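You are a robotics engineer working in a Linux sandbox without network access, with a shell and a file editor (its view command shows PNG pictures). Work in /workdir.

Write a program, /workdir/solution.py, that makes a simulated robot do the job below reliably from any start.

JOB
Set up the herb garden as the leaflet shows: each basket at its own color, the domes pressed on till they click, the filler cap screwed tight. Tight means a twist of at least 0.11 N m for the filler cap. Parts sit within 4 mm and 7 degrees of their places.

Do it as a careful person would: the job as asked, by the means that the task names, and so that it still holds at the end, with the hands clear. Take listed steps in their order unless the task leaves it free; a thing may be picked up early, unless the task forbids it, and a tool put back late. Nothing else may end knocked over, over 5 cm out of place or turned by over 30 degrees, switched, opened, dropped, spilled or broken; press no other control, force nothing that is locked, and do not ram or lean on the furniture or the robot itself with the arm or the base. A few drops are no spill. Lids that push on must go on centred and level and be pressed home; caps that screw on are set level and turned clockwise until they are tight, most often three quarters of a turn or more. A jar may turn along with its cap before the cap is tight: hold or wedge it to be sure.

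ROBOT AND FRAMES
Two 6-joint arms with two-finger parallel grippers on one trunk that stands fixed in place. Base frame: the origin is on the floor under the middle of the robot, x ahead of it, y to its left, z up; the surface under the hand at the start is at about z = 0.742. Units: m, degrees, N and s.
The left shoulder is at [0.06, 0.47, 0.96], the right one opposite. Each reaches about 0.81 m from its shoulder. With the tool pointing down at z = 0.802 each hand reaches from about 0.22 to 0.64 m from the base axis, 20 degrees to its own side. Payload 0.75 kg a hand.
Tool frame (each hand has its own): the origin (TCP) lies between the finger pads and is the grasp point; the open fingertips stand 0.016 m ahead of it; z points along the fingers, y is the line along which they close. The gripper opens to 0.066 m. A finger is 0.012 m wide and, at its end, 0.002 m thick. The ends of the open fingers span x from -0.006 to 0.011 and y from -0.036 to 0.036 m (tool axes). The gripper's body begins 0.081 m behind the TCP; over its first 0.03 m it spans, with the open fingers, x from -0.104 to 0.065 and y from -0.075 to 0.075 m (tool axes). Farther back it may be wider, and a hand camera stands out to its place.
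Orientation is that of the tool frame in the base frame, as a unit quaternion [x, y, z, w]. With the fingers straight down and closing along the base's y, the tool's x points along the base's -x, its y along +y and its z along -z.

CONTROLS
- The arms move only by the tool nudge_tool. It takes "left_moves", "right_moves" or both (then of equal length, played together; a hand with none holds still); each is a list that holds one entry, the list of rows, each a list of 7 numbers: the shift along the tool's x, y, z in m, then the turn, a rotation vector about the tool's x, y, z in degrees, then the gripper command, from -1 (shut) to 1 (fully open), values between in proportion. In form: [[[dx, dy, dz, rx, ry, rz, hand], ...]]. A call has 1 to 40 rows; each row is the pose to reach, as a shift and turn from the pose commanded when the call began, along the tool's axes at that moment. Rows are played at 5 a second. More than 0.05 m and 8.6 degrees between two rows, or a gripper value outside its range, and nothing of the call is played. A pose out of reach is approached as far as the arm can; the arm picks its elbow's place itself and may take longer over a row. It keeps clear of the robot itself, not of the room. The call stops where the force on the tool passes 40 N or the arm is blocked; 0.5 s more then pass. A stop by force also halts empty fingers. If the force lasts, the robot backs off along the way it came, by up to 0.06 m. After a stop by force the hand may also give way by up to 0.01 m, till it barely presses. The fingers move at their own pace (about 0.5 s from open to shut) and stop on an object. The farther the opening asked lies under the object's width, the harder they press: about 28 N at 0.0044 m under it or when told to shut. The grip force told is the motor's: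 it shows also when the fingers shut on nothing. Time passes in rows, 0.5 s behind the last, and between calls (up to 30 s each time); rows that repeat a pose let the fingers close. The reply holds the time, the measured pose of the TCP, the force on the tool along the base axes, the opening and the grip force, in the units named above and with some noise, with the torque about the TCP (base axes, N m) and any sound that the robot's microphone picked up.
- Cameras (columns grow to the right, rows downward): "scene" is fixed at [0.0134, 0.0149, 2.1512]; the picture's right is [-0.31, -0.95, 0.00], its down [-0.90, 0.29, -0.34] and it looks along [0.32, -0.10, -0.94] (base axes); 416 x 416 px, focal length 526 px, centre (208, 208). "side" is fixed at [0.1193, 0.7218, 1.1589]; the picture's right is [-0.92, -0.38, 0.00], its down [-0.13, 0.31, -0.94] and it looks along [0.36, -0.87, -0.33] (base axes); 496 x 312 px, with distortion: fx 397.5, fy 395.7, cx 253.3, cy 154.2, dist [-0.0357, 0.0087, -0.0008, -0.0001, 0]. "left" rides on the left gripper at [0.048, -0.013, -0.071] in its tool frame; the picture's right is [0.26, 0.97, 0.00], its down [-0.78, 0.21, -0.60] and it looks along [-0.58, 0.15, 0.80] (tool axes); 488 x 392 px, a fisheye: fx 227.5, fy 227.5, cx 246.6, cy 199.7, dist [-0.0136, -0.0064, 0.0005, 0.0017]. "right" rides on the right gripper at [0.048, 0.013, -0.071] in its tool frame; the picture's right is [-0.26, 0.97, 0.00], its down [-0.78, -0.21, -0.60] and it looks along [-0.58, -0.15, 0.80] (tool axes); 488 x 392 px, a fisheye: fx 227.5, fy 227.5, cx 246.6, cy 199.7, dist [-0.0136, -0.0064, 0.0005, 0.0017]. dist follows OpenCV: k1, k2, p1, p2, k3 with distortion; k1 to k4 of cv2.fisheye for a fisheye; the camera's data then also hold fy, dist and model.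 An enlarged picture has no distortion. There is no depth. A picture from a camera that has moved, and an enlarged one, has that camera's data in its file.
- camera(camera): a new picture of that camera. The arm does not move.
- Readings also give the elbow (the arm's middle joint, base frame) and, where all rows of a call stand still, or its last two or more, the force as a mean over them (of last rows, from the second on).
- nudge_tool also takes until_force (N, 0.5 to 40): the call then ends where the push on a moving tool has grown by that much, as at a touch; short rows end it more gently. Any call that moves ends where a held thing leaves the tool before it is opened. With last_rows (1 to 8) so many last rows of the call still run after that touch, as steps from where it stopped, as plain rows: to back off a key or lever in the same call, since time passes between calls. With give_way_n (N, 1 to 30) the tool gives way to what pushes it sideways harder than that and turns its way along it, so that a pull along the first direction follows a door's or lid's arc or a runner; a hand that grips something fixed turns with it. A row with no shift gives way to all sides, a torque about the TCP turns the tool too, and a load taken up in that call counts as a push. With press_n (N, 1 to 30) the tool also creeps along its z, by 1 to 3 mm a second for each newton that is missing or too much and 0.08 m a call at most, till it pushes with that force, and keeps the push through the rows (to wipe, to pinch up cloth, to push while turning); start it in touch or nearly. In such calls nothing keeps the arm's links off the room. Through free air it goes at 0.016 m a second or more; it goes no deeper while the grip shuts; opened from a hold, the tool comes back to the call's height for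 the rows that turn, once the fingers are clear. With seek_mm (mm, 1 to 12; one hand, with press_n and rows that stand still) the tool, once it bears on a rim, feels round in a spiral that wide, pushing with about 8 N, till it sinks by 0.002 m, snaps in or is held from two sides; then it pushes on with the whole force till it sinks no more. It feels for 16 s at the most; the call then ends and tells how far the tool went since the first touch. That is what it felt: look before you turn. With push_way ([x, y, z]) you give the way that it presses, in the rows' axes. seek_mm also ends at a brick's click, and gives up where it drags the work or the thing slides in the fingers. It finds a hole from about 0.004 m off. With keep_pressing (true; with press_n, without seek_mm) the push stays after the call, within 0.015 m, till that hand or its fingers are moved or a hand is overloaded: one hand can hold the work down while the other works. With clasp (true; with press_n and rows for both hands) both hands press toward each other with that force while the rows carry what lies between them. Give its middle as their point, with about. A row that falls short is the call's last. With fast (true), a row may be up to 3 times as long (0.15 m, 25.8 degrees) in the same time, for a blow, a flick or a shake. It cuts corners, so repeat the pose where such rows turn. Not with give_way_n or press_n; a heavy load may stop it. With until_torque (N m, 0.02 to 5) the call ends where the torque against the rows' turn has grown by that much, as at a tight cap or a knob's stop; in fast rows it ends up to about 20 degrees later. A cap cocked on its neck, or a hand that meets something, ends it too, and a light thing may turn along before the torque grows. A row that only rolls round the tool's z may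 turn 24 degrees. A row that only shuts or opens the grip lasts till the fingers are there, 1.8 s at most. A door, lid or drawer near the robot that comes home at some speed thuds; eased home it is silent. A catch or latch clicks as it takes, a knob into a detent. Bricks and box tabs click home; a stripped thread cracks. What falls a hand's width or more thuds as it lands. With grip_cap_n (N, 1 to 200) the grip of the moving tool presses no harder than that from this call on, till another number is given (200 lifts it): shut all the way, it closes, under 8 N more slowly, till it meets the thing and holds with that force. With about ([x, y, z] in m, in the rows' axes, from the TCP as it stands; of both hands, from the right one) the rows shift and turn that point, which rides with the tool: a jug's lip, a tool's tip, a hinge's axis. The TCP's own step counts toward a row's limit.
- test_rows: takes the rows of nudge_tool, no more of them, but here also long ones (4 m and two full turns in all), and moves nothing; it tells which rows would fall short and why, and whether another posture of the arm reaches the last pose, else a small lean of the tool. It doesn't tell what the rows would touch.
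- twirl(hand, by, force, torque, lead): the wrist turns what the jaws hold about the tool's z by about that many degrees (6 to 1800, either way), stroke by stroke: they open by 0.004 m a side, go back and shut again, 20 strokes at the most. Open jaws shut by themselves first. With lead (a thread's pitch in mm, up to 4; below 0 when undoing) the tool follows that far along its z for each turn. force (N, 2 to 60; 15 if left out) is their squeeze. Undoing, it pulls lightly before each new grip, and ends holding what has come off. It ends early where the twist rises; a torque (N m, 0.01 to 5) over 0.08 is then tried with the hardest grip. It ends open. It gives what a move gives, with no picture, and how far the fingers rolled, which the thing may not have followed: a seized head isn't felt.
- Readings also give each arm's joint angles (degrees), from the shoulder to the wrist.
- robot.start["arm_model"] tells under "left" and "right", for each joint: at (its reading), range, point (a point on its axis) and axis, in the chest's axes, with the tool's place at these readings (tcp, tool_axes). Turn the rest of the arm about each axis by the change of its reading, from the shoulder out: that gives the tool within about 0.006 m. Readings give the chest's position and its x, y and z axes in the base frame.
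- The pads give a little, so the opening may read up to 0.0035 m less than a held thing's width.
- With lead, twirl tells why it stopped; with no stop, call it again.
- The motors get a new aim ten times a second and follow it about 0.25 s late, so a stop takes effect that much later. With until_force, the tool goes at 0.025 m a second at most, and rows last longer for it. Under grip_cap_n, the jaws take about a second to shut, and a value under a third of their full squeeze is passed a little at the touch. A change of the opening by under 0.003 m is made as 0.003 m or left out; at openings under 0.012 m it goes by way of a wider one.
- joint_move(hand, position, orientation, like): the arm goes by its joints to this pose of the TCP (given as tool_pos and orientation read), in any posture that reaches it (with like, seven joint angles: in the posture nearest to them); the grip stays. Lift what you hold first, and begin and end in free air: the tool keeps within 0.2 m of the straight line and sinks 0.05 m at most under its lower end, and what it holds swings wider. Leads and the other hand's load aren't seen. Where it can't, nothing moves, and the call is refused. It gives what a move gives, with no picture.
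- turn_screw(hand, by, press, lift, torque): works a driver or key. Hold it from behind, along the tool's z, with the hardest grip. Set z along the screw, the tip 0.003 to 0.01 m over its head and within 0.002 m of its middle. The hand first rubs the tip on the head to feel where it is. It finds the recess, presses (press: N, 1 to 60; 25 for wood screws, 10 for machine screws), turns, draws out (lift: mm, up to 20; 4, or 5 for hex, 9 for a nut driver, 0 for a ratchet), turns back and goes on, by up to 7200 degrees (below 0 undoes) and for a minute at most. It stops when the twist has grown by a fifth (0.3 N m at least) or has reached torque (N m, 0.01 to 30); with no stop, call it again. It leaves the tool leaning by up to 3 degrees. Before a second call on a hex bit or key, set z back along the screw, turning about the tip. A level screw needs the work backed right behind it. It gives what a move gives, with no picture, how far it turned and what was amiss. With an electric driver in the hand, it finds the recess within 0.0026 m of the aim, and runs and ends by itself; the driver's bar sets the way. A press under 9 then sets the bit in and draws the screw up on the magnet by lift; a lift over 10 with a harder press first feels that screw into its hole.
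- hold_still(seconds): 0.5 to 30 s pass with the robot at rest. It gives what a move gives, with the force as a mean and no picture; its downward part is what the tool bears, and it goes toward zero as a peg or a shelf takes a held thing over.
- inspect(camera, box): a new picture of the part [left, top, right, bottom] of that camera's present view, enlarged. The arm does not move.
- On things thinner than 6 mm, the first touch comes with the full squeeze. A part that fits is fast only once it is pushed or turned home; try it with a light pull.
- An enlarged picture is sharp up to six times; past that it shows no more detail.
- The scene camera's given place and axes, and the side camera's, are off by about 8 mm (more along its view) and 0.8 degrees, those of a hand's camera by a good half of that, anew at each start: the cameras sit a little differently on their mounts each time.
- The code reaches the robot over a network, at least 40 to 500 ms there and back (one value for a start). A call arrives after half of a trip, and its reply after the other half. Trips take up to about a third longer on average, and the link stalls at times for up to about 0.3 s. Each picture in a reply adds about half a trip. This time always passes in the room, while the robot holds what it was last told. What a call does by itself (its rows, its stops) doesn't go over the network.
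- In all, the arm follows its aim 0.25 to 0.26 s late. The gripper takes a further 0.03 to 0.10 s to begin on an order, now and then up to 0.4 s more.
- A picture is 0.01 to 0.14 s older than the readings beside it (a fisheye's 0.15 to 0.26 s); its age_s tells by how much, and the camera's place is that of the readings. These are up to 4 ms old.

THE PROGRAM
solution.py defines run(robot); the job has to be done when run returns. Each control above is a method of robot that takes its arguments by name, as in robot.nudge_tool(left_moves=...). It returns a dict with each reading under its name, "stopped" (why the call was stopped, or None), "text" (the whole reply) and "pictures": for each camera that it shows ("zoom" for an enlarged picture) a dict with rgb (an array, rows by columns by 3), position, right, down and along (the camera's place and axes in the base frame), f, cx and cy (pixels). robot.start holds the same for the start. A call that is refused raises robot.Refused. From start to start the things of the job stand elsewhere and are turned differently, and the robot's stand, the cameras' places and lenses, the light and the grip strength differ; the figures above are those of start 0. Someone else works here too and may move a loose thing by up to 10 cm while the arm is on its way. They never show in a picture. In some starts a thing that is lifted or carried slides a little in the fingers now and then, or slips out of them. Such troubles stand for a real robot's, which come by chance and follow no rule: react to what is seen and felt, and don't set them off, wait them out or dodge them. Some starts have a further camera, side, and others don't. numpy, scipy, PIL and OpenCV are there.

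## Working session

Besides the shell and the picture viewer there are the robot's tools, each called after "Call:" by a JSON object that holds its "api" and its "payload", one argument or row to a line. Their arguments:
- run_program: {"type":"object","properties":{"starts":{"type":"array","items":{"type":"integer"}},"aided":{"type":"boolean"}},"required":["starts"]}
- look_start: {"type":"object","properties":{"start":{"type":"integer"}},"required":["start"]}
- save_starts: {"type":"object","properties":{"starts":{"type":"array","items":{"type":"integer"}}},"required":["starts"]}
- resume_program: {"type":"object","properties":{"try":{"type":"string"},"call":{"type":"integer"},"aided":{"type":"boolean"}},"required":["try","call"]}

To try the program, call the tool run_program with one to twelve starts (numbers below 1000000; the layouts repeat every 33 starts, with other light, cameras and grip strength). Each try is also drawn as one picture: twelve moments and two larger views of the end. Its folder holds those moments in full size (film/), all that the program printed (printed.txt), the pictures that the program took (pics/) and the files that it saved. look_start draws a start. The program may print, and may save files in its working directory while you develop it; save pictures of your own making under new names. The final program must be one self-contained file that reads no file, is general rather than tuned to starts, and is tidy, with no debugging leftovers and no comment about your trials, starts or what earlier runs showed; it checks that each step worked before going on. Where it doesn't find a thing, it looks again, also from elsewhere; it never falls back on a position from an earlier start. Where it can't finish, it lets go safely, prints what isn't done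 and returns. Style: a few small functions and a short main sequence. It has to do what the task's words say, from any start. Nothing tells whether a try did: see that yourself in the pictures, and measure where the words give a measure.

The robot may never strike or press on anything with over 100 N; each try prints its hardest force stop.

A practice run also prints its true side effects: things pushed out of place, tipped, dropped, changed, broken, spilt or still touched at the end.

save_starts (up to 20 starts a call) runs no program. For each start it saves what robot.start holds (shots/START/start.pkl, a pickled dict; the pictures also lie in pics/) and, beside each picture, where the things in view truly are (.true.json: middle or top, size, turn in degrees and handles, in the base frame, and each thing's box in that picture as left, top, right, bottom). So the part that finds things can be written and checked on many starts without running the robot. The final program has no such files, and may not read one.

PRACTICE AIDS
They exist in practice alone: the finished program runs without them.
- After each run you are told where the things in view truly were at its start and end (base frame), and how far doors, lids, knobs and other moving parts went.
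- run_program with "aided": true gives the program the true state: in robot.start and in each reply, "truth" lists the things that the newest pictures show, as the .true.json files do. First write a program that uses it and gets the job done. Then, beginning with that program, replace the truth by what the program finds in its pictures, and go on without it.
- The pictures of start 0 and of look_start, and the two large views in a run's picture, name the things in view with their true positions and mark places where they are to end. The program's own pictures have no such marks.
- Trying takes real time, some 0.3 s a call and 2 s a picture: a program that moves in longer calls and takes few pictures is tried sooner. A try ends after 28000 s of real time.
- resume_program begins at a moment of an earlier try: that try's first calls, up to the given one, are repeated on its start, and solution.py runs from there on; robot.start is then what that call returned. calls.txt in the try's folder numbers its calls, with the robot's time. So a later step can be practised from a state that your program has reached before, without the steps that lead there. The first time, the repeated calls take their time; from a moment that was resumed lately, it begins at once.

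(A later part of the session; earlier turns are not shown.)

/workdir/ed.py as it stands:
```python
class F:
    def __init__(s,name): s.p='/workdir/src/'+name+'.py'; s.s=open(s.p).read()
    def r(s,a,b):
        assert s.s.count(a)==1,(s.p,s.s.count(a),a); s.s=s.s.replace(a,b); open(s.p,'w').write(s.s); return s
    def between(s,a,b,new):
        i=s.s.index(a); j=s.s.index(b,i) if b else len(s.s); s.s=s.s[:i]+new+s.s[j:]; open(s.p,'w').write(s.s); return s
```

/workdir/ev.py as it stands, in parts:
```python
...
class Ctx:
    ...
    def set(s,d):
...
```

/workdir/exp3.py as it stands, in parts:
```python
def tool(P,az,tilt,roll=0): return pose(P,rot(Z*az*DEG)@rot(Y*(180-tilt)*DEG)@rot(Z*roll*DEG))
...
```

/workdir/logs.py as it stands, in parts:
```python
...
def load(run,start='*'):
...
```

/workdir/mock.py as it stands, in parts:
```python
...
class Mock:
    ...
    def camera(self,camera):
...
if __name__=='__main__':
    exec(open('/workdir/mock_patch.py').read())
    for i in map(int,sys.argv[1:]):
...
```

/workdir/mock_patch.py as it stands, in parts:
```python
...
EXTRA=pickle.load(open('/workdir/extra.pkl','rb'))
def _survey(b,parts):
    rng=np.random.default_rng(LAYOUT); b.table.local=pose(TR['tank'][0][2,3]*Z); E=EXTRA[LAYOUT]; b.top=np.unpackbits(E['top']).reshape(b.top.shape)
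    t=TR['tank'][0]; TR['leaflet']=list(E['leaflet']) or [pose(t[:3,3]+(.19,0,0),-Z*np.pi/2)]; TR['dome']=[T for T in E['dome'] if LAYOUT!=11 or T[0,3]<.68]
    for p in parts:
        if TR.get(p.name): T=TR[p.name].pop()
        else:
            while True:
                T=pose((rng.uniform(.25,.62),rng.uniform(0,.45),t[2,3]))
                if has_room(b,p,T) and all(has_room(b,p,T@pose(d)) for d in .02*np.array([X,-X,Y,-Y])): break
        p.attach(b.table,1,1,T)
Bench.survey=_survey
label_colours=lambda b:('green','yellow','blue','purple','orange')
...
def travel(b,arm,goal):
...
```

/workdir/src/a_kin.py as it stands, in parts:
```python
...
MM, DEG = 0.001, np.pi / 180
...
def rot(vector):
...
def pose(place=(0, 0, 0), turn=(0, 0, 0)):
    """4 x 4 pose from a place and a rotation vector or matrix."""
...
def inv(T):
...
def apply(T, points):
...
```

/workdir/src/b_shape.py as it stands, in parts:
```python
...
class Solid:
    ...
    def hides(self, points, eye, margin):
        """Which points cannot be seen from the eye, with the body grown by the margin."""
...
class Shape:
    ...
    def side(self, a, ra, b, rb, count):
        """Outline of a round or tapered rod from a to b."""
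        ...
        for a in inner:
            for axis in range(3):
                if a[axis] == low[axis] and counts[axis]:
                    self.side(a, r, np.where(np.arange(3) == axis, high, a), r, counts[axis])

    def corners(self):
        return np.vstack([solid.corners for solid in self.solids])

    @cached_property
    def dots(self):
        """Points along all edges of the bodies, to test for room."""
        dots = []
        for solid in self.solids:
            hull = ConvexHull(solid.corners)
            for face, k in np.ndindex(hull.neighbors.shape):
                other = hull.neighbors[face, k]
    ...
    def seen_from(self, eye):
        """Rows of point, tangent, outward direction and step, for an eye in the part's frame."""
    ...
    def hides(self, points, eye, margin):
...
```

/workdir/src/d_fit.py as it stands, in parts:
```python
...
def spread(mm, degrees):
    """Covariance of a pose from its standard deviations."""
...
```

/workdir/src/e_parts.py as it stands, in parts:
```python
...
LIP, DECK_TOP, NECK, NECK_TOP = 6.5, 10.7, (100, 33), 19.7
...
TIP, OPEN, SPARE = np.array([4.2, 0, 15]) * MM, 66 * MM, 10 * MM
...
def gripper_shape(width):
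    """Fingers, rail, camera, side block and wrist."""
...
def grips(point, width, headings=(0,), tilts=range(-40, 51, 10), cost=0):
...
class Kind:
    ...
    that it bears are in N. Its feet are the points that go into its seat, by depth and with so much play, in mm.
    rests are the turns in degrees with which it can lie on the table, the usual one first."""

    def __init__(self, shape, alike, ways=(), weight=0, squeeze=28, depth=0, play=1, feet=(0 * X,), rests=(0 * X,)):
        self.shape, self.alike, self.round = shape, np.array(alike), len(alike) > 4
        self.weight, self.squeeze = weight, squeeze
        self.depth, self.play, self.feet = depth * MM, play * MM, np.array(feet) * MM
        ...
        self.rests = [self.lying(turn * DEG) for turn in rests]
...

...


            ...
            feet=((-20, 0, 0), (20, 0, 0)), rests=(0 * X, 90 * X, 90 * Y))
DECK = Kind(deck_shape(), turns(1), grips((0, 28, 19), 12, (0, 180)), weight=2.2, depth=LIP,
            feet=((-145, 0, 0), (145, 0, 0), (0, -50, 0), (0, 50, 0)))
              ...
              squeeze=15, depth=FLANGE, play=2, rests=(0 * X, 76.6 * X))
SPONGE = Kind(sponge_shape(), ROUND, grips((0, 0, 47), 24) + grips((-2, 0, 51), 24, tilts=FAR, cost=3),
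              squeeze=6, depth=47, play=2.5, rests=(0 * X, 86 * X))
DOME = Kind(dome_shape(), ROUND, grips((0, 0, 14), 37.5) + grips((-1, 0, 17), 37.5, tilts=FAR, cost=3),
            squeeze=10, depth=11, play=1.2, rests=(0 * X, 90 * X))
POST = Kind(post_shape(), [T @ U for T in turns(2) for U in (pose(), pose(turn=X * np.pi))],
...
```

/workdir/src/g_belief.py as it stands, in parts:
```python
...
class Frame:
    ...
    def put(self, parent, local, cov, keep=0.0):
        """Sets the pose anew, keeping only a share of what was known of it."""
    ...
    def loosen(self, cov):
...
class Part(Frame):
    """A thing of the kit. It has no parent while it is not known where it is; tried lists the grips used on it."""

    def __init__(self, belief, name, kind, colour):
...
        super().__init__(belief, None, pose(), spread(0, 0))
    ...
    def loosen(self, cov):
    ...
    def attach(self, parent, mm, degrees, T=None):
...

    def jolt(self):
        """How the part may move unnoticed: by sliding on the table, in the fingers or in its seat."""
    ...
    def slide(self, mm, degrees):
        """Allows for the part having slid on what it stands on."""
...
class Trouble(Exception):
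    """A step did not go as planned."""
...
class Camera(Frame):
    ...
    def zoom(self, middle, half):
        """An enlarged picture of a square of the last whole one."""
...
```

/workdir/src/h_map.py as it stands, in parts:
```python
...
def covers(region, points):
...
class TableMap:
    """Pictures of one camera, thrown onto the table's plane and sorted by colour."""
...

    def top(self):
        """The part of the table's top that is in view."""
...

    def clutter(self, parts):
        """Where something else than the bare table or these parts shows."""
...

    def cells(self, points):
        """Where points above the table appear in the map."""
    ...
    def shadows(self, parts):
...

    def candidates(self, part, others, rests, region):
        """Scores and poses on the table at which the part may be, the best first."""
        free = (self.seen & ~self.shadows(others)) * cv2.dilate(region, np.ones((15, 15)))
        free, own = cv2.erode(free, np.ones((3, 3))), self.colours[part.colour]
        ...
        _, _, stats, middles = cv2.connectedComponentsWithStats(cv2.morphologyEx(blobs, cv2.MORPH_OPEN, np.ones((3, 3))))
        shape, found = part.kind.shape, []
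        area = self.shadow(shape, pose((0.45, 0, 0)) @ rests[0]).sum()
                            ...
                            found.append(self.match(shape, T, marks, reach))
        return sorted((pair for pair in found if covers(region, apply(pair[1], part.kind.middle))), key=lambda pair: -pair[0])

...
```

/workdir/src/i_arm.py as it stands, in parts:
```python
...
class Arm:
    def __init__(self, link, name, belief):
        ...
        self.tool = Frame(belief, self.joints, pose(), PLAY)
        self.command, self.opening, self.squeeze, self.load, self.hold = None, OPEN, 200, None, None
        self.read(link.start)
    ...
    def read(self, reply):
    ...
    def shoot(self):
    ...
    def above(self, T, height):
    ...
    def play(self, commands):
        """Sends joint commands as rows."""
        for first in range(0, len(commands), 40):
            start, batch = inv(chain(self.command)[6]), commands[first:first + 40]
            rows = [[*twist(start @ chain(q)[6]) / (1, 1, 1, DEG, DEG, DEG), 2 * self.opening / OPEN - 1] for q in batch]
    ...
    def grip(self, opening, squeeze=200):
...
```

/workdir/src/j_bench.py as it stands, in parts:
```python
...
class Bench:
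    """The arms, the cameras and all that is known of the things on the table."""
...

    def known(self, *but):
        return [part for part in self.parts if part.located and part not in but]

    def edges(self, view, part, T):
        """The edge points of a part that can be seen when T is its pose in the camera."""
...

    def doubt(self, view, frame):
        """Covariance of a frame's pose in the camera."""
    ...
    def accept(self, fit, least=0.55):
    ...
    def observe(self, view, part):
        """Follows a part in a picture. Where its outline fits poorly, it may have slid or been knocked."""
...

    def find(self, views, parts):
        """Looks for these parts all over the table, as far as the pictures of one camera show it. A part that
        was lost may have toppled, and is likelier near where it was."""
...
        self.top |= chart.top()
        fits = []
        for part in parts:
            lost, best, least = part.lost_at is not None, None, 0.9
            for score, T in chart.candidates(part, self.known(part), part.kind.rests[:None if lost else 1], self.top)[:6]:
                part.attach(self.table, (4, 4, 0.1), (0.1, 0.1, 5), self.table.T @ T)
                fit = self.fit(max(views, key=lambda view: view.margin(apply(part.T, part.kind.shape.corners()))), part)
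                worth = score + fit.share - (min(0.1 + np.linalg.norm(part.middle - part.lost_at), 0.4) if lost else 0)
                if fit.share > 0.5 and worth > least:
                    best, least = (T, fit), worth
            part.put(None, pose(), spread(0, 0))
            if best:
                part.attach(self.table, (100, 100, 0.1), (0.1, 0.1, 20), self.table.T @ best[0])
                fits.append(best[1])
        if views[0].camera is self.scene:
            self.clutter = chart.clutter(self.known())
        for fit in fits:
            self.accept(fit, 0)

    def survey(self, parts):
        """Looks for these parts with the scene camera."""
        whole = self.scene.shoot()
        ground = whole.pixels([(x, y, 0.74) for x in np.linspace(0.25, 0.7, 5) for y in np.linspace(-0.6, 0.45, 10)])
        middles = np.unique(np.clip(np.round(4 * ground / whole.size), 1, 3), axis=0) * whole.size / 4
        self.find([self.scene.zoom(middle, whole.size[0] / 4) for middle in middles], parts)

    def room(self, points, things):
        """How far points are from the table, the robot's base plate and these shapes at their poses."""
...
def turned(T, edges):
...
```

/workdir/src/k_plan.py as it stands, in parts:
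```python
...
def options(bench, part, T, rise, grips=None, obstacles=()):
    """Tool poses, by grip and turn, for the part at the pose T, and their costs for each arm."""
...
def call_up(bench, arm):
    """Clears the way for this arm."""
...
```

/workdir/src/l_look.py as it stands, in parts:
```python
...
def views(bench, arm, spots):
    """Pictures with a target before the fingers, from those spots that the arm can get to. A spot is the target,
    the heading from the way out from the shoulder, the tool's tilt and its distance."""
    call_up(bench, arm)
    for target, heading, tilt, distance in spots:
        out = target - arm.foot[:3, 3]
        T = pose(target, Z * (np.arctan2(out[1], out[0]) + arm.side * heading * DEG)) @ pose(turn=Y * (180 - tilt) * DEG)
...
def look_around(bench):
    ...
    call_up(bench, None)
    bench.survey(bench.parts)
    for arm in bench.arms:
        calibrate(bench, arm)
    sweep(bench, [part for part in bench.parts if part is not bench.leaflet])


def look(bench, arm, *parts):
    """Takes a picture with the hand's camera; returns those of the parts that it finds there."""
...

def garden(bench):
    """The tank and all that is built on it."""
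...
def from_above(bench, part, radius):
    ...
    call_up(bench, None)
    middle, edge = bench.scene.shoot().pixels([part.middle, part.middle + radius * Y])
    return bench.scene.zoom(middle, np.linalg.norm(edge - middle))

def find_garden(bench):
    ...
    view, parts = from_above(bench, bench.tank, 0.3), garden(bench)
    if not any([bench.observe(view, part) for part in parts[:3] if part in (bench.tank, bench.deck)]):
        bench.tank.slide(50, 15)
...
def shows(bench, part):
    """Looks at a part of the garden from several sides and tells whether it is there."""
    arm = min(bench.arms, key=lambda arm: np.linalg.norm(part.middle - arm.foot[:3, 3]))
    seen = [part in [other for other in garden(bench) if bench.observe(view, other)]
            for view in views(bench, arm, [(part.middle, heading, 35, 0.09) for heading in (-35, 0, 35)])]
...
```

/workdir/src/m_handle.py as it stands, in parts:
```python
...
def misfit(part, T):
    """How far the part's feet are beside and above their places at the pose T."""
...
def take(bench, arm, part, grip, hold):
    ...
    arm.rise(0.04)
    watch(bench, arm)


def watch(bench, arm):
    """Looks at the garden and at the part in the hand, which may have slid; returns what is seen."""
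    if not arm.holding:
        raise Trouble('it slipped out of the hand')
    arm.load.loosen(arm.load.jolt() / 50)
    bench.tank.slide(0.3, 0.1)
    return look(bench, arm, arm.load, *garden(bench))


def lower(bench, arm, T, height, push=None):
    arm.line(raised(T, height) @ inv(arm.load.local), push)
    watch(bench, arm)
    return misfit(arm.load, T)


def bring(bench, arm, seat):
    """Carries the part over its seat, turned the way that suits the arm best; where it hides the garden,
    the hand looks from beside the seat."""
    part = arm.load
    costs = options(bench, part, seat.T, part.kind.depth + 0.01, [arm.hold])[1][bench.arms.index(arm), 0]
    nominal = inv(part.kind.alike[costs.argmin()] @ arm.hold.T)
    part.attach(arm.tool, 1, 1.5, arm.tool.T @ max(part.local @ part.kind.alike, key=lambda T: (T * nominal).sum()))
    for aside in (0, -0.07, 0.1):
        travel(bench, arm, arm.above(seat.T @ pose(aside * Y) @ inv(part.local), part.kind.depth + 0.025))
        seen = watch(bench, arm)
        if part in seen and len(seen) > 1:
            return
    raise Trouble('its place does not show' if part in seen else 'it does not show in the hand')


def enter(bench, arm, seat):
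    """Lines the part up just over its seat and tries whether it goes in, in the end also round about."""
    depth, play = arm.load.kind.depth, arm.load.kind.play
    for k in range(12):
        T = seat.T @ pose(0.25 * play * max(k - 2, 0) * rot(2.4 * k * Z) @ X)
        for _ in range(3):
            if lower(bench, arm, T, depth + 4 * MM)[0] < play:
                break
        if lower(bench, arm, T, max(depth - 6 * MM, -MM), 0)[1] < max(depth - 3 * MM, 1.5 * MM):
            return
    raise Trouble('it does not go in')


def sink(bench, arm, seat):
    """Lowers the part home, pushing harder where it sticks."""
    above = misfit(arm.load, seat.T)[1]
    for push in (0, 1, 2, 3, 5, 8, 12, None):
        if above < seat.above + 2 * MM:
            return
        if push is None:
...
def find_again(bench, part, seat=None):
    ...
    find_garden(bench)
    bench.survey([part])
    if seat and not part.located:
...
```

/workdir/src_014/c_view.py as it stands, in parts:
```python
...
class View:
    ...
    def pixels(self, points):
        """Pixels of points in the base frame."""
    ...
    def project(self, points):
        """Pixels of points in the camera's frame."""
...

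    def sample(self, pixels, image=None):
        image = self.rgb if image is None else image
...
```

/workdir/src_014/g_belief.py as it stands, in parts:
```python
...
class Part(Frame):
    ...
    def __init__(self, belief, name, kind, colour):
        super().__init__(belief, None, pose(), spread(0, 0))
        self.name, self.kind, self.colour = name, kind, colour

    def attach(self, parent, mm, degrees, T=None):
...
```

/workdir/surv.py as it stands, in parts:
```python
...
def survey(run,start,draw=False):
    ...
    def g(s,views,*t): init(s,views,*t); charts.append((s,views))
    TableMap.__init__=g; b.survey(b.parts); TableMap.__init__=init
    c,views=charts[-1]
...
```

View /workdir/v/a.png

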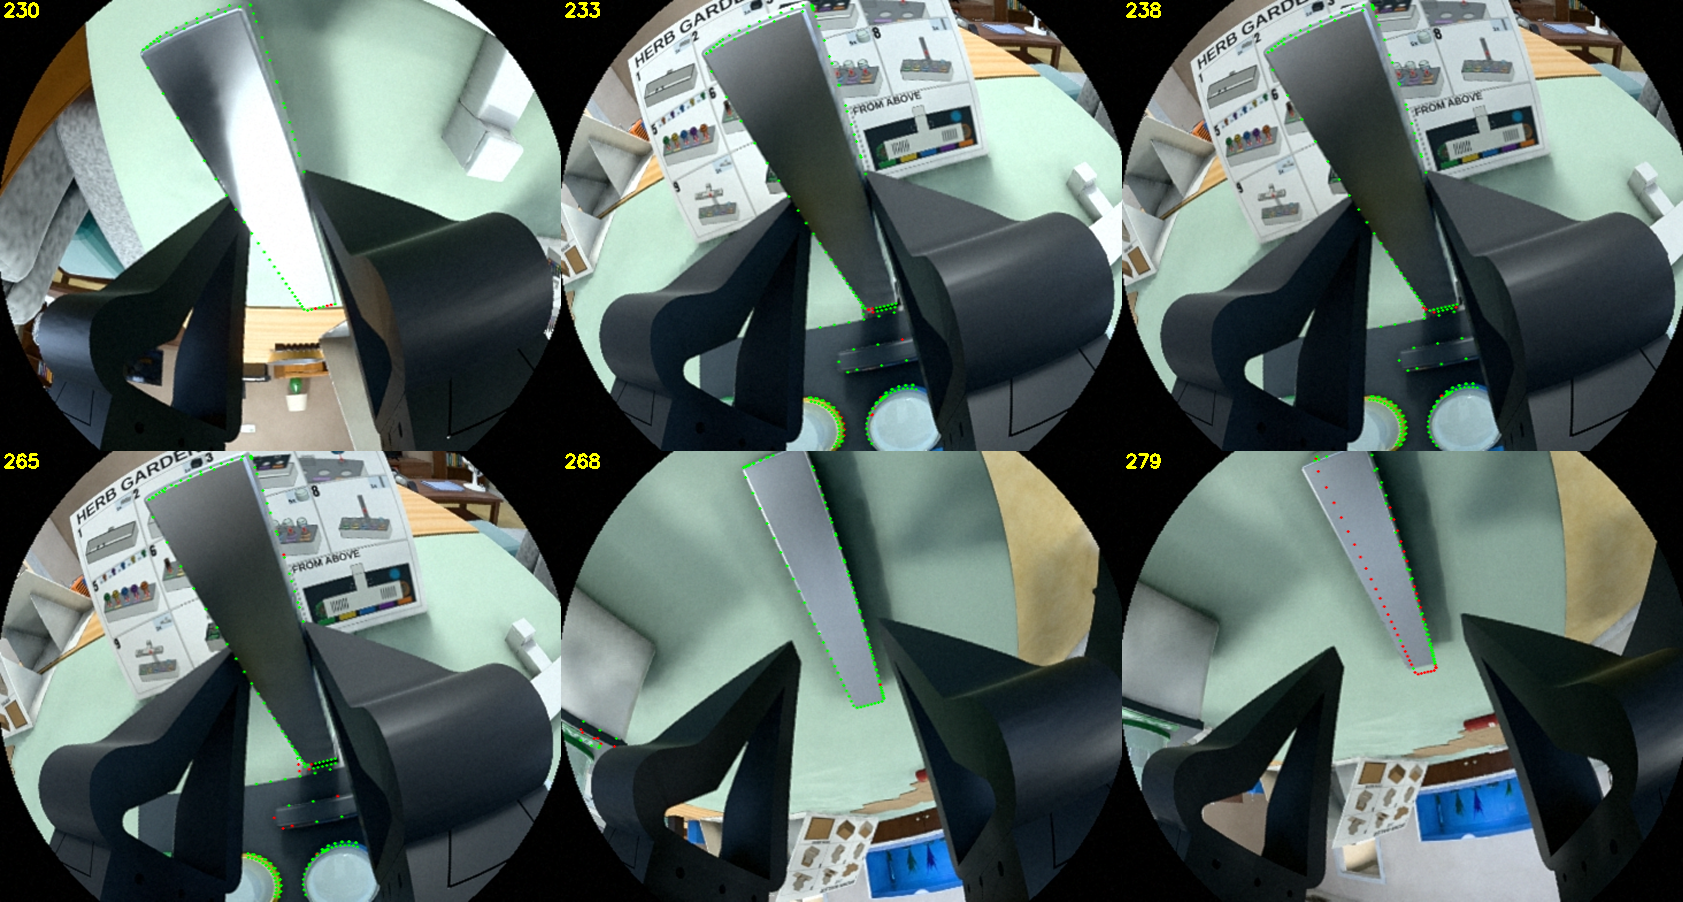

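```bash
cd /workdir
python3 - <<'E'
from ed import F
e=F('e_parts')
e.r('''    rests are the turns in degrees with which it can lie on the table, the usual one first."""

    def __init__(self, shape, alike, ways=(), weight=0, squeeze=28, depth=0, play=1, feet=(0 * X,), rests=(0 * X,)):
        self.shape, self.alike, self.round = shape, np.array(alike), len(alike) > 4
        self.weight, self.squeeze = weight, squeeze''','''    rests are the turns in degrees with which it can lie on the table, the usual one first. Soft parts give in a grip."""

    def __init__(self, shape, alike, ways=(), weight=0, squeeze=28, soft=False, depth=0, play=1, feet=(0 * X,),
                 rests=(0 * X,)):
        self.shape, self.alike, self.round = shape, np.array(alike), len(alike) > 4
        self.weight, self.squeeze, self.soft = weight, squeeze, soft''')
e.r("47), 24) + grips((-2, 0, 51), 24,","47), 23.6) + grips((-2, 0, 51), 23.6,").r("squeeze=6, ","squeeze=6, soft=True, ").r("14), 37.5) + grips((-1, 0, 17), 37.5,","14), 38) + grips((-1, 0, 17), 38,").r("squeeze=10, ","squeeze=10, soft=True, ")
j=F('j_bench')
j.between("    def edges(","    def doubt(",'''    def squash(self, part):
        """How a soft part is pressed flat by the fingers that hold it."""
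        for arm in self.arms:
            if arm.load is part and part.kind.soft:
                across, share = part.local[1, :3], np.clip(1 - (arm.width + 0.7 * MM) / arm.hold.width, 0, 0.25)
                return pose(turn=np.eye(3) - share * np.outer(across, across))
        return pose()

    def edges(self, view, part, T):
        """The edge points of a part that can be seen when T is its pose in the camera."""
        shape, T = part.kind.shape, T @ self.squash(part)
        eye = np.linalg.inv(T)[:3, 3]
        edges = shape.seen_from(eye)
        edges = edges[view.shows(view.project(apply(T, edges[:, :3])))]
        screens = [(other.kind.shape, inv(other.T) @ view.T @ T, -0.3 * MM) for other in self.known(part)]
        screens += [(shape, pose(), -0.15 * MM), (view.camera.fingers, view.camera.local @ view.aim @ T, 0.8 * MM)]
        screens += [(gripper_shape(round(arm.width / MM)), inv(arm.tool.T) @ view.T @ T, MM)
                    for arm in self.arms if arm.camera is not view.camera]
        for screen, U, margin in screens:
            edges = edges[~screen.hides(apply(U, edges[:, :3]), apply(U, eye), margin)]
        return turned(self.squash(part), edges)

''')
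j.between("    def find(","    def room(",'''    def find(self, views, parts):
        """Looks for these parts all over the table, as far as the pictures of one camera show it."""
        chart, fits = TableMap(views, self.table, self.known()), []
        for part in parts:
            best, least = None, 0.9
            for score, T in chart.candidates(part, self.known(), self.clutter)[:6]:
                part.attach(self.table, (4, 4, 0.1), (0.1, 0.1, 5), self.table.T @ T)
                fit = self.fit(max(views, key=lambda view: view.margin(apply(part.T, part.kind.shape.corners()))), part)
                if fit.share > 0.5 and score + fit.share - part.surprise() > least:
                    best, least = (T, fit), score + fit.share - part.surprise()
            part.put(None, pose(), spread(0, 0))
            if best:
                part.attach(self.table, (100, 100, 0.1), (0.1, 0.1, 20), self.table.T @ best[0])
                fits.append(best[1])
        for fit in fits:
            self.accept(fit, 0)

    def overview(self):
        """Enlarged pictures of the whole table from the scene camera."""
        whole = self.scene.shoot()
        ground = whole.pixels([(x, y, 0.74) for x in np.linspace(0.25, 0.7, 5) for y in np.linspace(-0.6, 0.45, 10)])
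        middles = np.unique(np.clip(np.round(4 * ground / whole.size), 1, 3), axis=0) * whole.size / 4
        return [self.scene.zoom(middle, whole.size[0] / 4) for middle in middles]

    def map_table(self, views):
        """Notes where things show that are not of the kit, and the rest of the table's top."""
        chart = TableMap(views, self.table, self.known())
        self.clutter = chart.seen & ~chart.bare & ~ndimage.binary_dilation(chart.shadows(self.known()), iterations=5)
        self.top = chart.top * ~ndimage.binary_opening(self.clutter, np.ones((9, 9)))

''')
h=F('h_map')
h.between("    def clutter(","    def cells(","")
h.r("    def top(self):","    @cached_property\n    def top(self):")
h.r("def candidates(self, part, others, rests, region):","def candidates(self, part, others, clutter):").r("the best first.\"\"\"","the best first. Once lost, it may have toppled.\"\"\"").r("(self.seen & ~self.shadows(others)) * cv2.dilate(region,","(self.seen & ~clutter & ~self.shadows(others)) * cv2.dilate(self.top,").r("shape, found = part.kind.shape, []","shape, rests, found = part.kind.shape, part.kind.rests[:1 if part.lost_at is None else None], []").r("if covers(region, apply","if covers(self.top, apply")
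g=F('g_belief')
g.r('''It has no parent while it is not known where it is; tried lists the grips used on it."""''','''It has no parent while it is not known where it is. tried lists the grips used on it,
    missed the poses at which it was looked for in vain."""''')
g.r("self.name, self.kind, self.colour, self.tried, self.lost_at = name, kind, colour, [], None","self.name, self.kind, self.colour = name, kind, colour\n        self.tried, self.missed, self.lost_at = [], [], None")
g.r('''    def jolt(''','''    def surprise(self):
        """How much speaks against a lost part being found at its present pose."""
        if self.lost_at is None:
            return 0
        again = sum(np.linalg.norm((T - self.T)[:3, 3]) < 0.015 and T[2, :3] @ self.T[2, :3] > 0.9 for T in self.missed)
        toppled = self.T[2, :3] @ self.kind.rests[0][2, :3] < 0.9
        return min(0.1 + np.linalg.norm(self.middle - self.lost_at), 0.4) + 0.1 * toppled + 0.2 * min(again, 2)

    def jolt(''')
F('i_arm').r("self.load, self.hold = None, OPEN, 200, None, None","self.load, self.hold, self.gaze = None, OPEN, 200, None, None, None").r('''        """Sends joint commands as rows."""
''','''        """Sends joint commands as rows."""
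        self.gaze = None
''')
l=F('l_look')
l.r('''distance."""
    call_up(bench, arm)
''','''distance."""
    if not any(other.load for other in bench.arms):
        call_up(bench, arm)
''')
l.r('''    bench.survey(bench.parts)
''','''    overview = bench.overview()
    bench.find(overview, bench.parts)
''').r('''is not bench.leaflet])
''','''is not bench.leaflet])
    bench.map_table(overview)
''')
l.between("def look(","def garden(",'''def seen_in(bench, view, parts):
    return [part for part in dict.fromkeys(parts) if bench.observe(view, part)]


def look(bench, arm, *parts):
    """Takes a picture with the hand's camera; returns those of the parts that it finds there."""
    return seen_in(bench, arm.shoot(), parts)


def look_on(bench, arm, target, radius):
    """Sets the free hand to watch a place from the side."""
    for view in islice(views(bench, arm, [(target, heading, 60, 0.32) for heading in (-45, -25, 0)]), 1):
        arm.gaze = view.around(target, radius)


''')
l.r('''    middle, edge = bench.scene.shoot().pixels([part.middle, part.middle + radius * Y])
    return bench.scene.zoom(middle, np.linalg.norm(edge - middle))''','''    return bench.scene.zoom(*bench.scene.shoot().around(part.middle, radius))''')
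l.r("any([bench.observe(view, part) for part in parts[:3] if part in (bench.tank, bench.deck)])","seen_in(bench, view, [part for part in parts if part in (bench.tank, bench.deck)])")
l.r("part in [other for other in garden(bench) if bench.observe(view, other)]","part in seen_in(bench, view, garden(bench))")
F('c_view').r('''    def sample(''','''    def around(self, point, radius):
        """Middle and half side of a square in the picture that holds all within the radius of a point."""
        return self.pixels(point), self.f[0] * radius / np.linalg.norm(point - self.T[:3, 3])

    def sample(''')
m=F('m_handle')
m.between("def watch(","def lower(",'''def watch(bench, arm):
    """Looks at the garden and at the part in the hand, which may have slid; returns what is seen."""
    if not arm.holding:
        raise Trouble('it slipped out of the hand')
    arm.load.loosen(arm.load.jolt() / 50)
    bench.tank.slide(0.3, 0.1)
    seen, helper = look(bench, arm, arm.load, *garden(bench)), bench.other(arm)
    if helper.gaze:
        seen += seen_in(bench, helper.camera.zoom(*helper.gaze), garden(bench) + [arm.load])
    return set(seen)


''')
m.between("def bring(","def sink(",'''def bring(bench, arm, seat):
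    """Carries the part over its seat, turned the way that suits the arm best."""
    part = arm.load
    costs = options(bench, part, seat.T, part.kind.depth + 0.01, [arm.hold])[1][bench.arms.index(arm), 0]
    nominal = inv(part.kind.alike[costs.argmin()] @ arm.hold.T)
    part.attach(arm.tool, 1, 1.5, arm.tool.T @ max(part.local @ part.kind.alike, key=lambda T: (T * nominal).sum()))
    travel(bench, arm, arm.above(seat.T @ inv(part.local), part.kind.depth + 0.025))
    if not watch(bench, arm) > {part} or part.kind.play < MM:
        call_helper(bench, arm, seat)
        if not watch(bench, arm) > {part}:
            raise Trouble('it or its place does not show')


def call_helper(bench, arm, seat):
    kind, helper = arm.load.kind, bench.other(arm)
    if not helper.gaze:
        look_on(bench, helper, apply(seat.T, kind.feet.mean(0) + (kind.depth + 0.01) * Z), 0.1)


def enter(bench, arm, seat):
    """Lines the part up just over its seat and tries whether it goes in, in the end also round about."""
    depth, play = arm.load.kind.depth, arm.load.kind.play
    for k in range(14):
        T = seat.T @ pose(0.2 * play * max(k - 3, 0) * rot(2.4 * k * Z) @ X)
        for _ in range(3):
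            if lower(bench, arm, T, depth + 4 * MM)[0] < play:
                break
        if lower(bench, arm, T, max(depth - 6 * MM, -MM), 0)[1] < max(depth - 3 * MM, 1.5 * MM):
            return
        call_helper(bench, arm, seat)
    raise Trouble('it does not go in')


''')
m.r('''    watch(bench, arm)
    return misfit(arm.load, T)''','''    if arm.load not in watch(bench, arm) and arm.load not in watch(bench, arm):
        raise Trouble('it does not show in the hand')
    return misfit(arm.load, T)''')
m.r("bench.survey([part])","bench.find(bench.overview(), [part])")
j.r('''    def known(''','''    def other(self, arm):
        return self.arms[1 - self.arms.index(arm)]

    def known(''')
e.r("weight=2.2, depth=LIP,","weight=2.2, depth=LIP, play=0.9,")
s=open('mock_patch.py').read().replace("def _survey(b,parts):","def _survey(b,views,parts):").replace("Bench.survey=_survey","Bench.find=_survey; Bench.map_table=lambda b,v:0; Bench.survey=lambda b,p:b.find(0,p)"); open('mock_patch.py','w').write(s)
s=open('surv.py').read().replace("b.survey(b.parts)","b.find(b.overview(),b.parts)"); open('surv.py','w').write(s)
E
cat > t.py <<'E'
from ev import *
for st in (35,37):
    c=Ctx(17,st); bad=[(d['p'],d['name']) for d in c.O if d['held'] and not d['ok']]; print(st,sum(d['held'] for d in c.O),bad)
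E
python3 t.py; python3 mock.py 4 8 11
```

```text
35 80 [(144, 'sponge'), (145, 'sponge'), (146, 'sponge'), (147, 'sponge'), (148, 'sponge'), (179, 'sponge'), (180, 'sponge')]
37 156 []
STROKE R-0 x210|layout 4 t 980 calls 361 pics 234 cpu 24
STROKE L30 x120|layout 8 t 1076 calls 372 pics 236 cpu 26
STROKE L40 x60|layout 11 t 1171 calls 424 pics 257 cpu 27
```

```bash
cd /workdir && ls && wc -l src/*
```

```text
__pycache__
an1.py
an3.py
armfit.pkl
armfit.py
armfit2.py
armfit3.py
boxfit.py
build.sh
chk.py
diag.py
dump.py
ed.py
ev.py
ev2.py
exp1.py
exp2.py
exp3.py
extra.pkl
fing.pkl
fing.py
fing2.py
geo.py
geo0.pkl
geo1.pkl
geo1a.pkl
geo2.py
geo_init.py
lay.py
lib.py
logs.py
low.sh
maps.py
mock.py
mock_patch.py
mockall.sh
mont.py
obs
pics
replay.py
rp
runs
seg.sh
shots
show.py
solution.py
src
src_014
start0
surv.py
t.py
t2.py
v
x.py
x1.py
   55 src/a_kin.py
  144 src/b_shape.py
   92 src/c_view.py
  114 src/d_fit.py
   83 src/dev.py
  204 src/e_parts.py
   55 src/f_chain.py
  176 src/g_belief.py
  115 src/h_map.py
  149 src/i_arm.py
  157 src/j_bench.py
  139 src/k_plan.py
  116 src/l_look.py
  203 src/m_handle.py
   85 src/n_finish.py
   76 src/y_main.py
 1963 total
```

```bash
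cd /workdir && cat src/m_handle.py src/n_finish.py src/y_main.py
```

```text
# ---------------------------------------------------------------- taking and placing

class Seat:
    """Where a part belongs: a place on a holder. The part is let go so far above it, in mm, and maybe fastened."""

    def __init__(self, holder, place, above=0, fasten=None):
        self.holder, self.local, self.above, self.fasten = holder, pose(np.array(place) * MM), above * MM, fasten

    @property
    def T(self):
        return self.holder.T @ self.local

    def holds(self, part):
        T = max(inv(self.T) @ part.T @ part.kind.alike, key=np.trace)
        gap = apply(T, part.kind.middle) - part.kind.middle
        angle = np.linalg.norm(rotvec(T)[:2 if part.kind.round else 3])
        return (part.parent is self.holder and np.hypot(*gap[:2]) < 3.5 * MM and angle < 6 * DEG
                and gap[2] < 2.5 * MM + min(self.above, 2 * MM))


def misfit(part, T):
    """How far the part's feet are beside and above their places at the pose T."""
    gaps = apply(inv(T) @ part.T, part.kind.feet) - part.kind.feet
    return np.hypot(*gaps.T[:2]).max(), gaps[:, 2].max()


def reach_for(bench, arm, part, hold, width):
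    """Brings the open fingers to both sides of a part."""
    def miss():
        return np.abs(apply(inv(arm.tool.T) @ part.T @ hold, TIP) - TIP).max()
    call_up(bench, arm)
    arm.opening = min(width + 3 * SPARE, OPEN)
    travel(bench, arm, arm.above(part.T @ hold, 0.05))
    if not look(bench, arm, part):
        raise Trouble('it is not where it was')
    arm.opening = min(width + SPARE, OPEN)
    arm.line(raised(part.T @ hold, 0.025))
    for allowed in (1.8, 1.8, 2.5, 3.5):
        arm.line(part.T @ hold, push=0)
        if not look(bench, arm, part) or miss() > 8 * MM:
            break
        if miss() < allowed * MM:
            return
    raise Trouble('it is not between the fingers')


def take(bench, arm, part, grip, hold):
    part.slide(1.5, 1)
    part.tried.append(grip)
    reach_for(bench, arm, part, hold, grip.width)
    arm.grip(0, part.kind.squeeze)
    if abs(arm.width - grip.width) > 7 * MM:
        raise Trouble('the fingers did not close on it')
    arm.load, arm.hold = part, grip
    part.attach(arm.tool, 1.5, 3)
    if overhang(part):
        arm.line(pose((overhang(part), 0, 4 * MM)) @ arm.tool.T, push=0)
    arm.rise(0.04)
    watch(bench, arm)


def watch(bench, arm):
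    """Looks at the garden and at the part in the hand, which may have slid; returns what is seen."""
    if not arm.holding:
        raise Trouble('it slipped out of the hand')
    arm.load.loosen(arm.load.jolt() / 50)
    bench.tank.slide(0.3, 0.1)
    seen, helper = look(bench, arm, arm.load, *garden(bench)), bench.other(arm)
    if helper.gaze:
        seen += seen_in(bench, helper.camera.zoom(*helper.gaze), garden(bench) + [arm.load])
    return set(seen)


def lower(bench, arm, T, height, push=None):
    arm.line(raised(T, height) @ inv(arm.load.local), push)
    if arm.load not in watch(bench, arm) and arm.load not in watch(bench, arm):
        raise Trouble('it does not show in the hand')
    return misfit(arm.load, T)


def bring(bench, arm, seat):
    """Carries the part over its seat, turned the way that suits the arm best."""
    part = arm.load
    costs = options(bench, part, seat.T, part.kind.depth + 0.01, [arm.hold])[1][bench.arms.index(arm), 0]
    nominal = inv(part.kind.alike[costs.argmin()] @ arm.hold.T)
    part.attach(arm.tool, 1, 1.5, arm.tool.T @ max(part.local @ part.kind.alike, key=lambda T: (T * nominal).sum()))
    travel(bench, arm, arm.above(seat.T @ inv(part.local), part.kind.depth + 0.025))
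    if not watch(bench, arm) > {part} or part.kind.play < MM:
        call_helper(bench, arm, seat)
        if not watch(bench, arm) > {part}:
            raise Trouble('it or its place does not show')


def call_helper(bench, arm, seat):
    kind, helper = arm.load.kind, bench.other(arm)
    if not helper.gaze:
        look_on(bench, helper, apply(seat.T, kind.feet.mean(0) + (kind.depth + 0.01) * Z), 0.1)


def enter(bench, arm, seat):
    """Lines the part up just over its seat and tries whether it goes in, in the end also round about."""
    depth, play = arm.load.kind.depth, arm.load.kind.play
    for k in range(14):
        T = seat.T @ pose(0.2 * play * max(k - 3, 0) * rot(2.4 * k * Z) @ X)
        for _ in range(3):
            if lower(bench, arm, T, depth + 4 * MM)[0] < play:
                break
        if lower(bench, arm, T, max(depth - 6 * MM, -MM), 0)[1] < max(depth - 3 * MM, 1.5 * MM):
            return
        call_helper(bench, arm, seat)
    raise Trouble('it does not go in')


def sink(bench, arm, seat):
    """Lowers the part home, pushing harder where it sticks."""
    above = misfit(arm.load, seat.T)[1]
    for push in (0, 1, 2, 3, 5, 8, 12, None):
        if above < seat.above + 2 * MM:
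            return
        if push is None:
            raise Trouble('it does not go down')
        above = lower(bench, arm, seat.T, max(above - 25 * arm.load.kind.play, seat.above), push)[1]


def release(bench, arm, holder, fall=0):
    """Lets go, draws the hand back and tells whether the part is seen where it was put."""
    part, arm.load = arm.load, None
    part.attach(holder, (1.5, 1.5, 3), 3, raised(part.T, -fall))
    arm.grip(arm.width + SPARE)
    arm.rise(0.04)
    return part in look(bench, arm, *garden(bench), part)


def set_down(bench, arm, T):
    """Puts the held part on the table at the pose T."""
    part = arm.load
    costs = hold_costs(bench, T @ part.kind.alike @ inv(part.local), 0.03)[bench.arms.index(arm)]
    costs += 20 * (bench.hand_room(T @ part.kind.alike @ inv(part.local), arm.width + SPARE, bench.things(part)) < 0)
    T = T @ part.kind.alike[costs.argmin()]
    travel(bench, arm, arm.above(T @ inv(part.local), 0.025))
    watch(bench, arm)
    arm.line(raised(T, -MM) @ inv(part.local), push=0)
    release(bench, arm, bench.table)


def move(bench, part, seat):
    """Brings a part to its seat, or first to another place on the table where one grip will not do."""
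    arm, grip, hold, stopover = plan(bench, part, seat.T)
    take(bench, arm, part, grip, hold)
    if stopover is not None:
        return set_down(bench, arm, stopover)
    bring(bench, arm, seat)
    enter(bench, arm, seat)
    sink(bench, arm, seat)
    if not (release(bench, arm, seat.holder, seat.above) and seat.holds(part)):
        raise Trouble('it does not show in its place')


def hemmed_in(bench, part):
    """Whether a part will be much harder to reach once the garden before it has grown."""
    grown = [(Shape(box(-150, 150, -55, 55, 0, 100)), bench.tank.T)]
    now, later = (options(bench, part, part.T, 0.03, obstacles=things)[1].min() for things in ([], grown))
    return later > max(now + 3, 12)


def fetch(bench, part):
    """Moves a part to a free place on the table."""
    tools, costs = options(bench, part, part.T, 0.03)
    a, g, k = cheapest(costs)
    take(bench, bench.arms[a], part, part.kind.grips[g], inv(part.T) @ tools[g, k])
    set_down(bench, bench.arms[a], free_place(bench, bench.arms[a]))
    return True


def free_hands(bench):
    """Puts down what the hands still hold and lifts them clear."""
    for arm in bench.arms:
        if arm.load and not arm.holding:
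            arm.load.lose()
            arm.load = None
        if not arm.load and arm.opening == 0:
            arm.grip(arm.width + SPARE)
        if not parked(arm):
            arm.rise(0.03 + (arm.load.kind.depth if arm.load else 0))
            arm.reset()
        if arm.load:
            set_down(bench, arm, free_place(bench, arm))


def find_again(bench, part, seat=None):
    """Looks for a part in its seat and on the table."""
    if seat and part.parent is seat.holder and shows(bench, part):
        return
    part.lose()
    find_garden(bench)
    bench.find(bench.overview(), [part])
    if seat and not part.located:
        part.attach(seat.holder, (1.5, 1.5, 3), 3, seat.T)
        if not shows(bench, part):
            part.lose()
    sweep(bench, [part])


# ---------------------------------------------------------------- screwing and pressing

PITCH, TIGHT, JOINT_DRAG = 3 * MM, 0.11, 0.075
PRODS = grips((0, 0, 33), 0, tilts=range(-30, 51, 10))


def best_stroke(bench, cap):
    """The arm and the holds on the cap, in clockwise order, of the longest easy stroke."""
    tools, costs = options(bench, cap, cap.T, 0.02)
    best = (0, None, None)
    for a, g, first in np.ndindex(costs.shape):
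        order = (first - np.arange(15)) % len(ROUND)
        smooth = np.abs(np.diff(bench.arms[a].aim(tools[g, order]), axis=0)).max(1) < 35 * DEG
        count = np.cumprod((costs[a, g, order] < costs.min() + 5) & np.r_[True, smooth]).sum()
        count -= 1 - count % 2
        if count > 1:
            merit = (count - 1) / (3 + costs[a, g, order[:count]].mean())
            best = max(best, (merit, bench.arms[a], inv(cap.T) @ tools[g, order[:count]]), key=lambda entry: entry[0])
    if not best[0]:
        raise Trouble('no arm can turn it')
    return best[1:]


def stroke(arm, cap, holds, squeeze):
    """Grips the cap, turns it piece by piece while bearing down, and goes back with open fingers. The stroke ends
    where two pieces running meet the twist of a tight cap; returns for each piece whether it did."""
    arm.grip(0, squeeze)
    firm = []
    for k in range(2, len(holds), 2):
        arm.follow(arm.aim(raised(cap.T @ holds[k - 1:k + 1], -k * PITCH / len(ROUND))), 0.7, push=4)
        firm.append(arm.torque > JOINT_DRAG - TIGHT * arm.tool.T[2, 2])
        if sum(firm[-2:]) == 2:
            break
    arm.grip(arm.width + 2 * SPARE)
    arm.follow(arm.aim(cap.T @ holds[k::-1]), 1, push=0)
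    return firm


def screw(bench, cap, seat):
    """Turns the cap, stroke by stroke, till it is down on the deck and withstands the twist."""
    arm, holds = best_stroke(bench, cap)
    reach_for(bench, arm, cap, holds[0], cap.kind.grips[0].width)
    firm = []
    while len(firm) < 2 * len(ROUND):
        firm += stroke(arm, cap, holds, cap.kind.squeeze if len(firm) < 1.2 * len(ROUND) else 28)
        bench.tank.slide(1.5, 0.7)
        cap.loosen(spread((0.3, 0.3, 1), 0.5))
        if cap not in look(bench, arm, *garden(bench)) or not seat.holds(cap):
            raise Trouble('it does not show on the neck')
        if sum(firm[-2:]) == 2 and cap.local[2, 3] < (DECK_TOP + 2) * MM:
            return arm.rise(0.04)
        arm.line(cap.T @ holds[0], push=0)
    raise Trouble('it does not get tight')


def press(bench, dome, seat):
    """Presses on the dome's top with the shut fingers, harder and harder till it clicks."""
    if bench.link.clicks:
        return
    tools, costs = options(bench, dome, seat.T, 0.02, PRODS)
    a, g, k = cheapest(costs)
    arm, hold = bench.arms[a], inv(dome.T) @ tools[g, k]
    tips = apply(hold, gripper_dots(0))
    hold[:3, 3] += 32 * MM * Z - tips[tips[:, 2] < tips[:, 2].min() + 0.5 * MM].mean(0)
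    dome.tried.append(PRODS[g])
    call_up(bench, arm)
    travel(bench, arm, arm.above(dome.T @ hold, 0.02))
    if dome not in look(bench, arm, *garden(bench)):
        raise Trouble('it does not show on the basket')
    arm.opening, push = 3 * MM, 6
    arm.line(raised(dome.T @ hold, 5 * MM))
    arm.line(dome.T @ hold, 3)
    arm.line(pose((seat.T - dome.T)[:3, 3]) @ dome.T @ hold, push)
    while not bench.link.clicks and arm.push < 31 and push < 50:
        push += min(9, 34 - arm.push)
        arm.line(arm.tool.T, push)
    arm.rise(0.02)
    arm.opening = OPEN
    arm.rise(0.02)
    dome.loosen(spread((0.5, 0.5, 2), 2))
    look(bench, arm, *garden(bench))
    if not bench.link.clicks:
        raise Trouble('it did not click')


# ---------------------------------------------------------------- the job

def left_to_right(parts):
    return sorted(parts, key=lambda part: -part.T[1, 3])


def steps(bench):
    """Each part with its seat, in the leaflet's order."""
    yield bench.pump, Seat(bench.tank, (*CRADLE, FLOOR))
    on_tank = bench.deck, Seat(bench.tank, (0, 0, RIM - LIP))
    yield on_tank
    yield bench.cap, Seat(bench.deck, (*NECK, NECK_TOP - 3), fasten=screw)
    yield on_tank  # the screwing may have shifted it
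    for colour, hole in zip(label_colours(bench), HOLES):
        yield bench.baskets[colour], Seat(bench.deck, (*hole, DECK_TOP - FLANGE))
    baskets = left_to_right(bench.baskets.values())
    for sponge, basket in zip(left_to_right(bench.sponges), baskets):
        yield sponge, Seat(basket, (0, 0, 3), above=5)
    for dome, basket in zip(left_to_right(bench.domes), baskets):
        yield dome, Seat(basket, (0, 0, 39), above=2, fasten=press)
    yield bench.post, Seat(bench.tank, (*SOCKET, SOCKET_FLOOR + 80))
    yield bench.lamp, Seat(bench.post, (0, -LAMP_SOCKET[1], 80 - LAMP.depth / MM))


def install(bench, part, seat):
    if not seat.holds(part):
        move(bench, part, seat)
    if seat.holds(part) and seat.fasten:
        seat.fasten(bench, part, seat)
        return True
    return seat.holds(part)


def attempt(work, bench, part, *seat):
    """Repeats a piece of work till it is done. After a trouble it frees the hands and finds the part again."""
    bench.link.clicks, troubled = 0, False
    for _ in range(9):
        try:
            if troubled:
                free_hands(bench)
                find_again(bench, part, *seat)
                troubled = False
            if work(bench, part, *seat):
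                return
        except Trouble as trouble:
            print(f'{part.name}: {trouble}')
            troubled = True
    raise Trouble(f'the {part.name} could not be fitted')


def withdraw(bench):
    for _ in range(3):
        try:
            free_hands(bench)
            return call_up(bench, None)
        except Trouble as trouble:
            print(f'withdrawing: {trouble}')


def run(robot):
    bench = Bench(robot)
    done = {bench.leaflet, bench.tank}
    try:
        look_around(bench)
        for part in bench.known(*done, bench.pump, bench.deck):
            if hemmed_in(bench, part):
                attempt(fetch, bench, part)
        for part, seat in steps(bench):
            done.discard(part)
            attempt(install, bench, part, seat)
            done.add(part)
    except Trouble as trouble:
        print(f'Stopped, as {trouble}. Not done:', ', '.join(part.name for part in bench.parts if part not in done))
    withdraw(bench)
```

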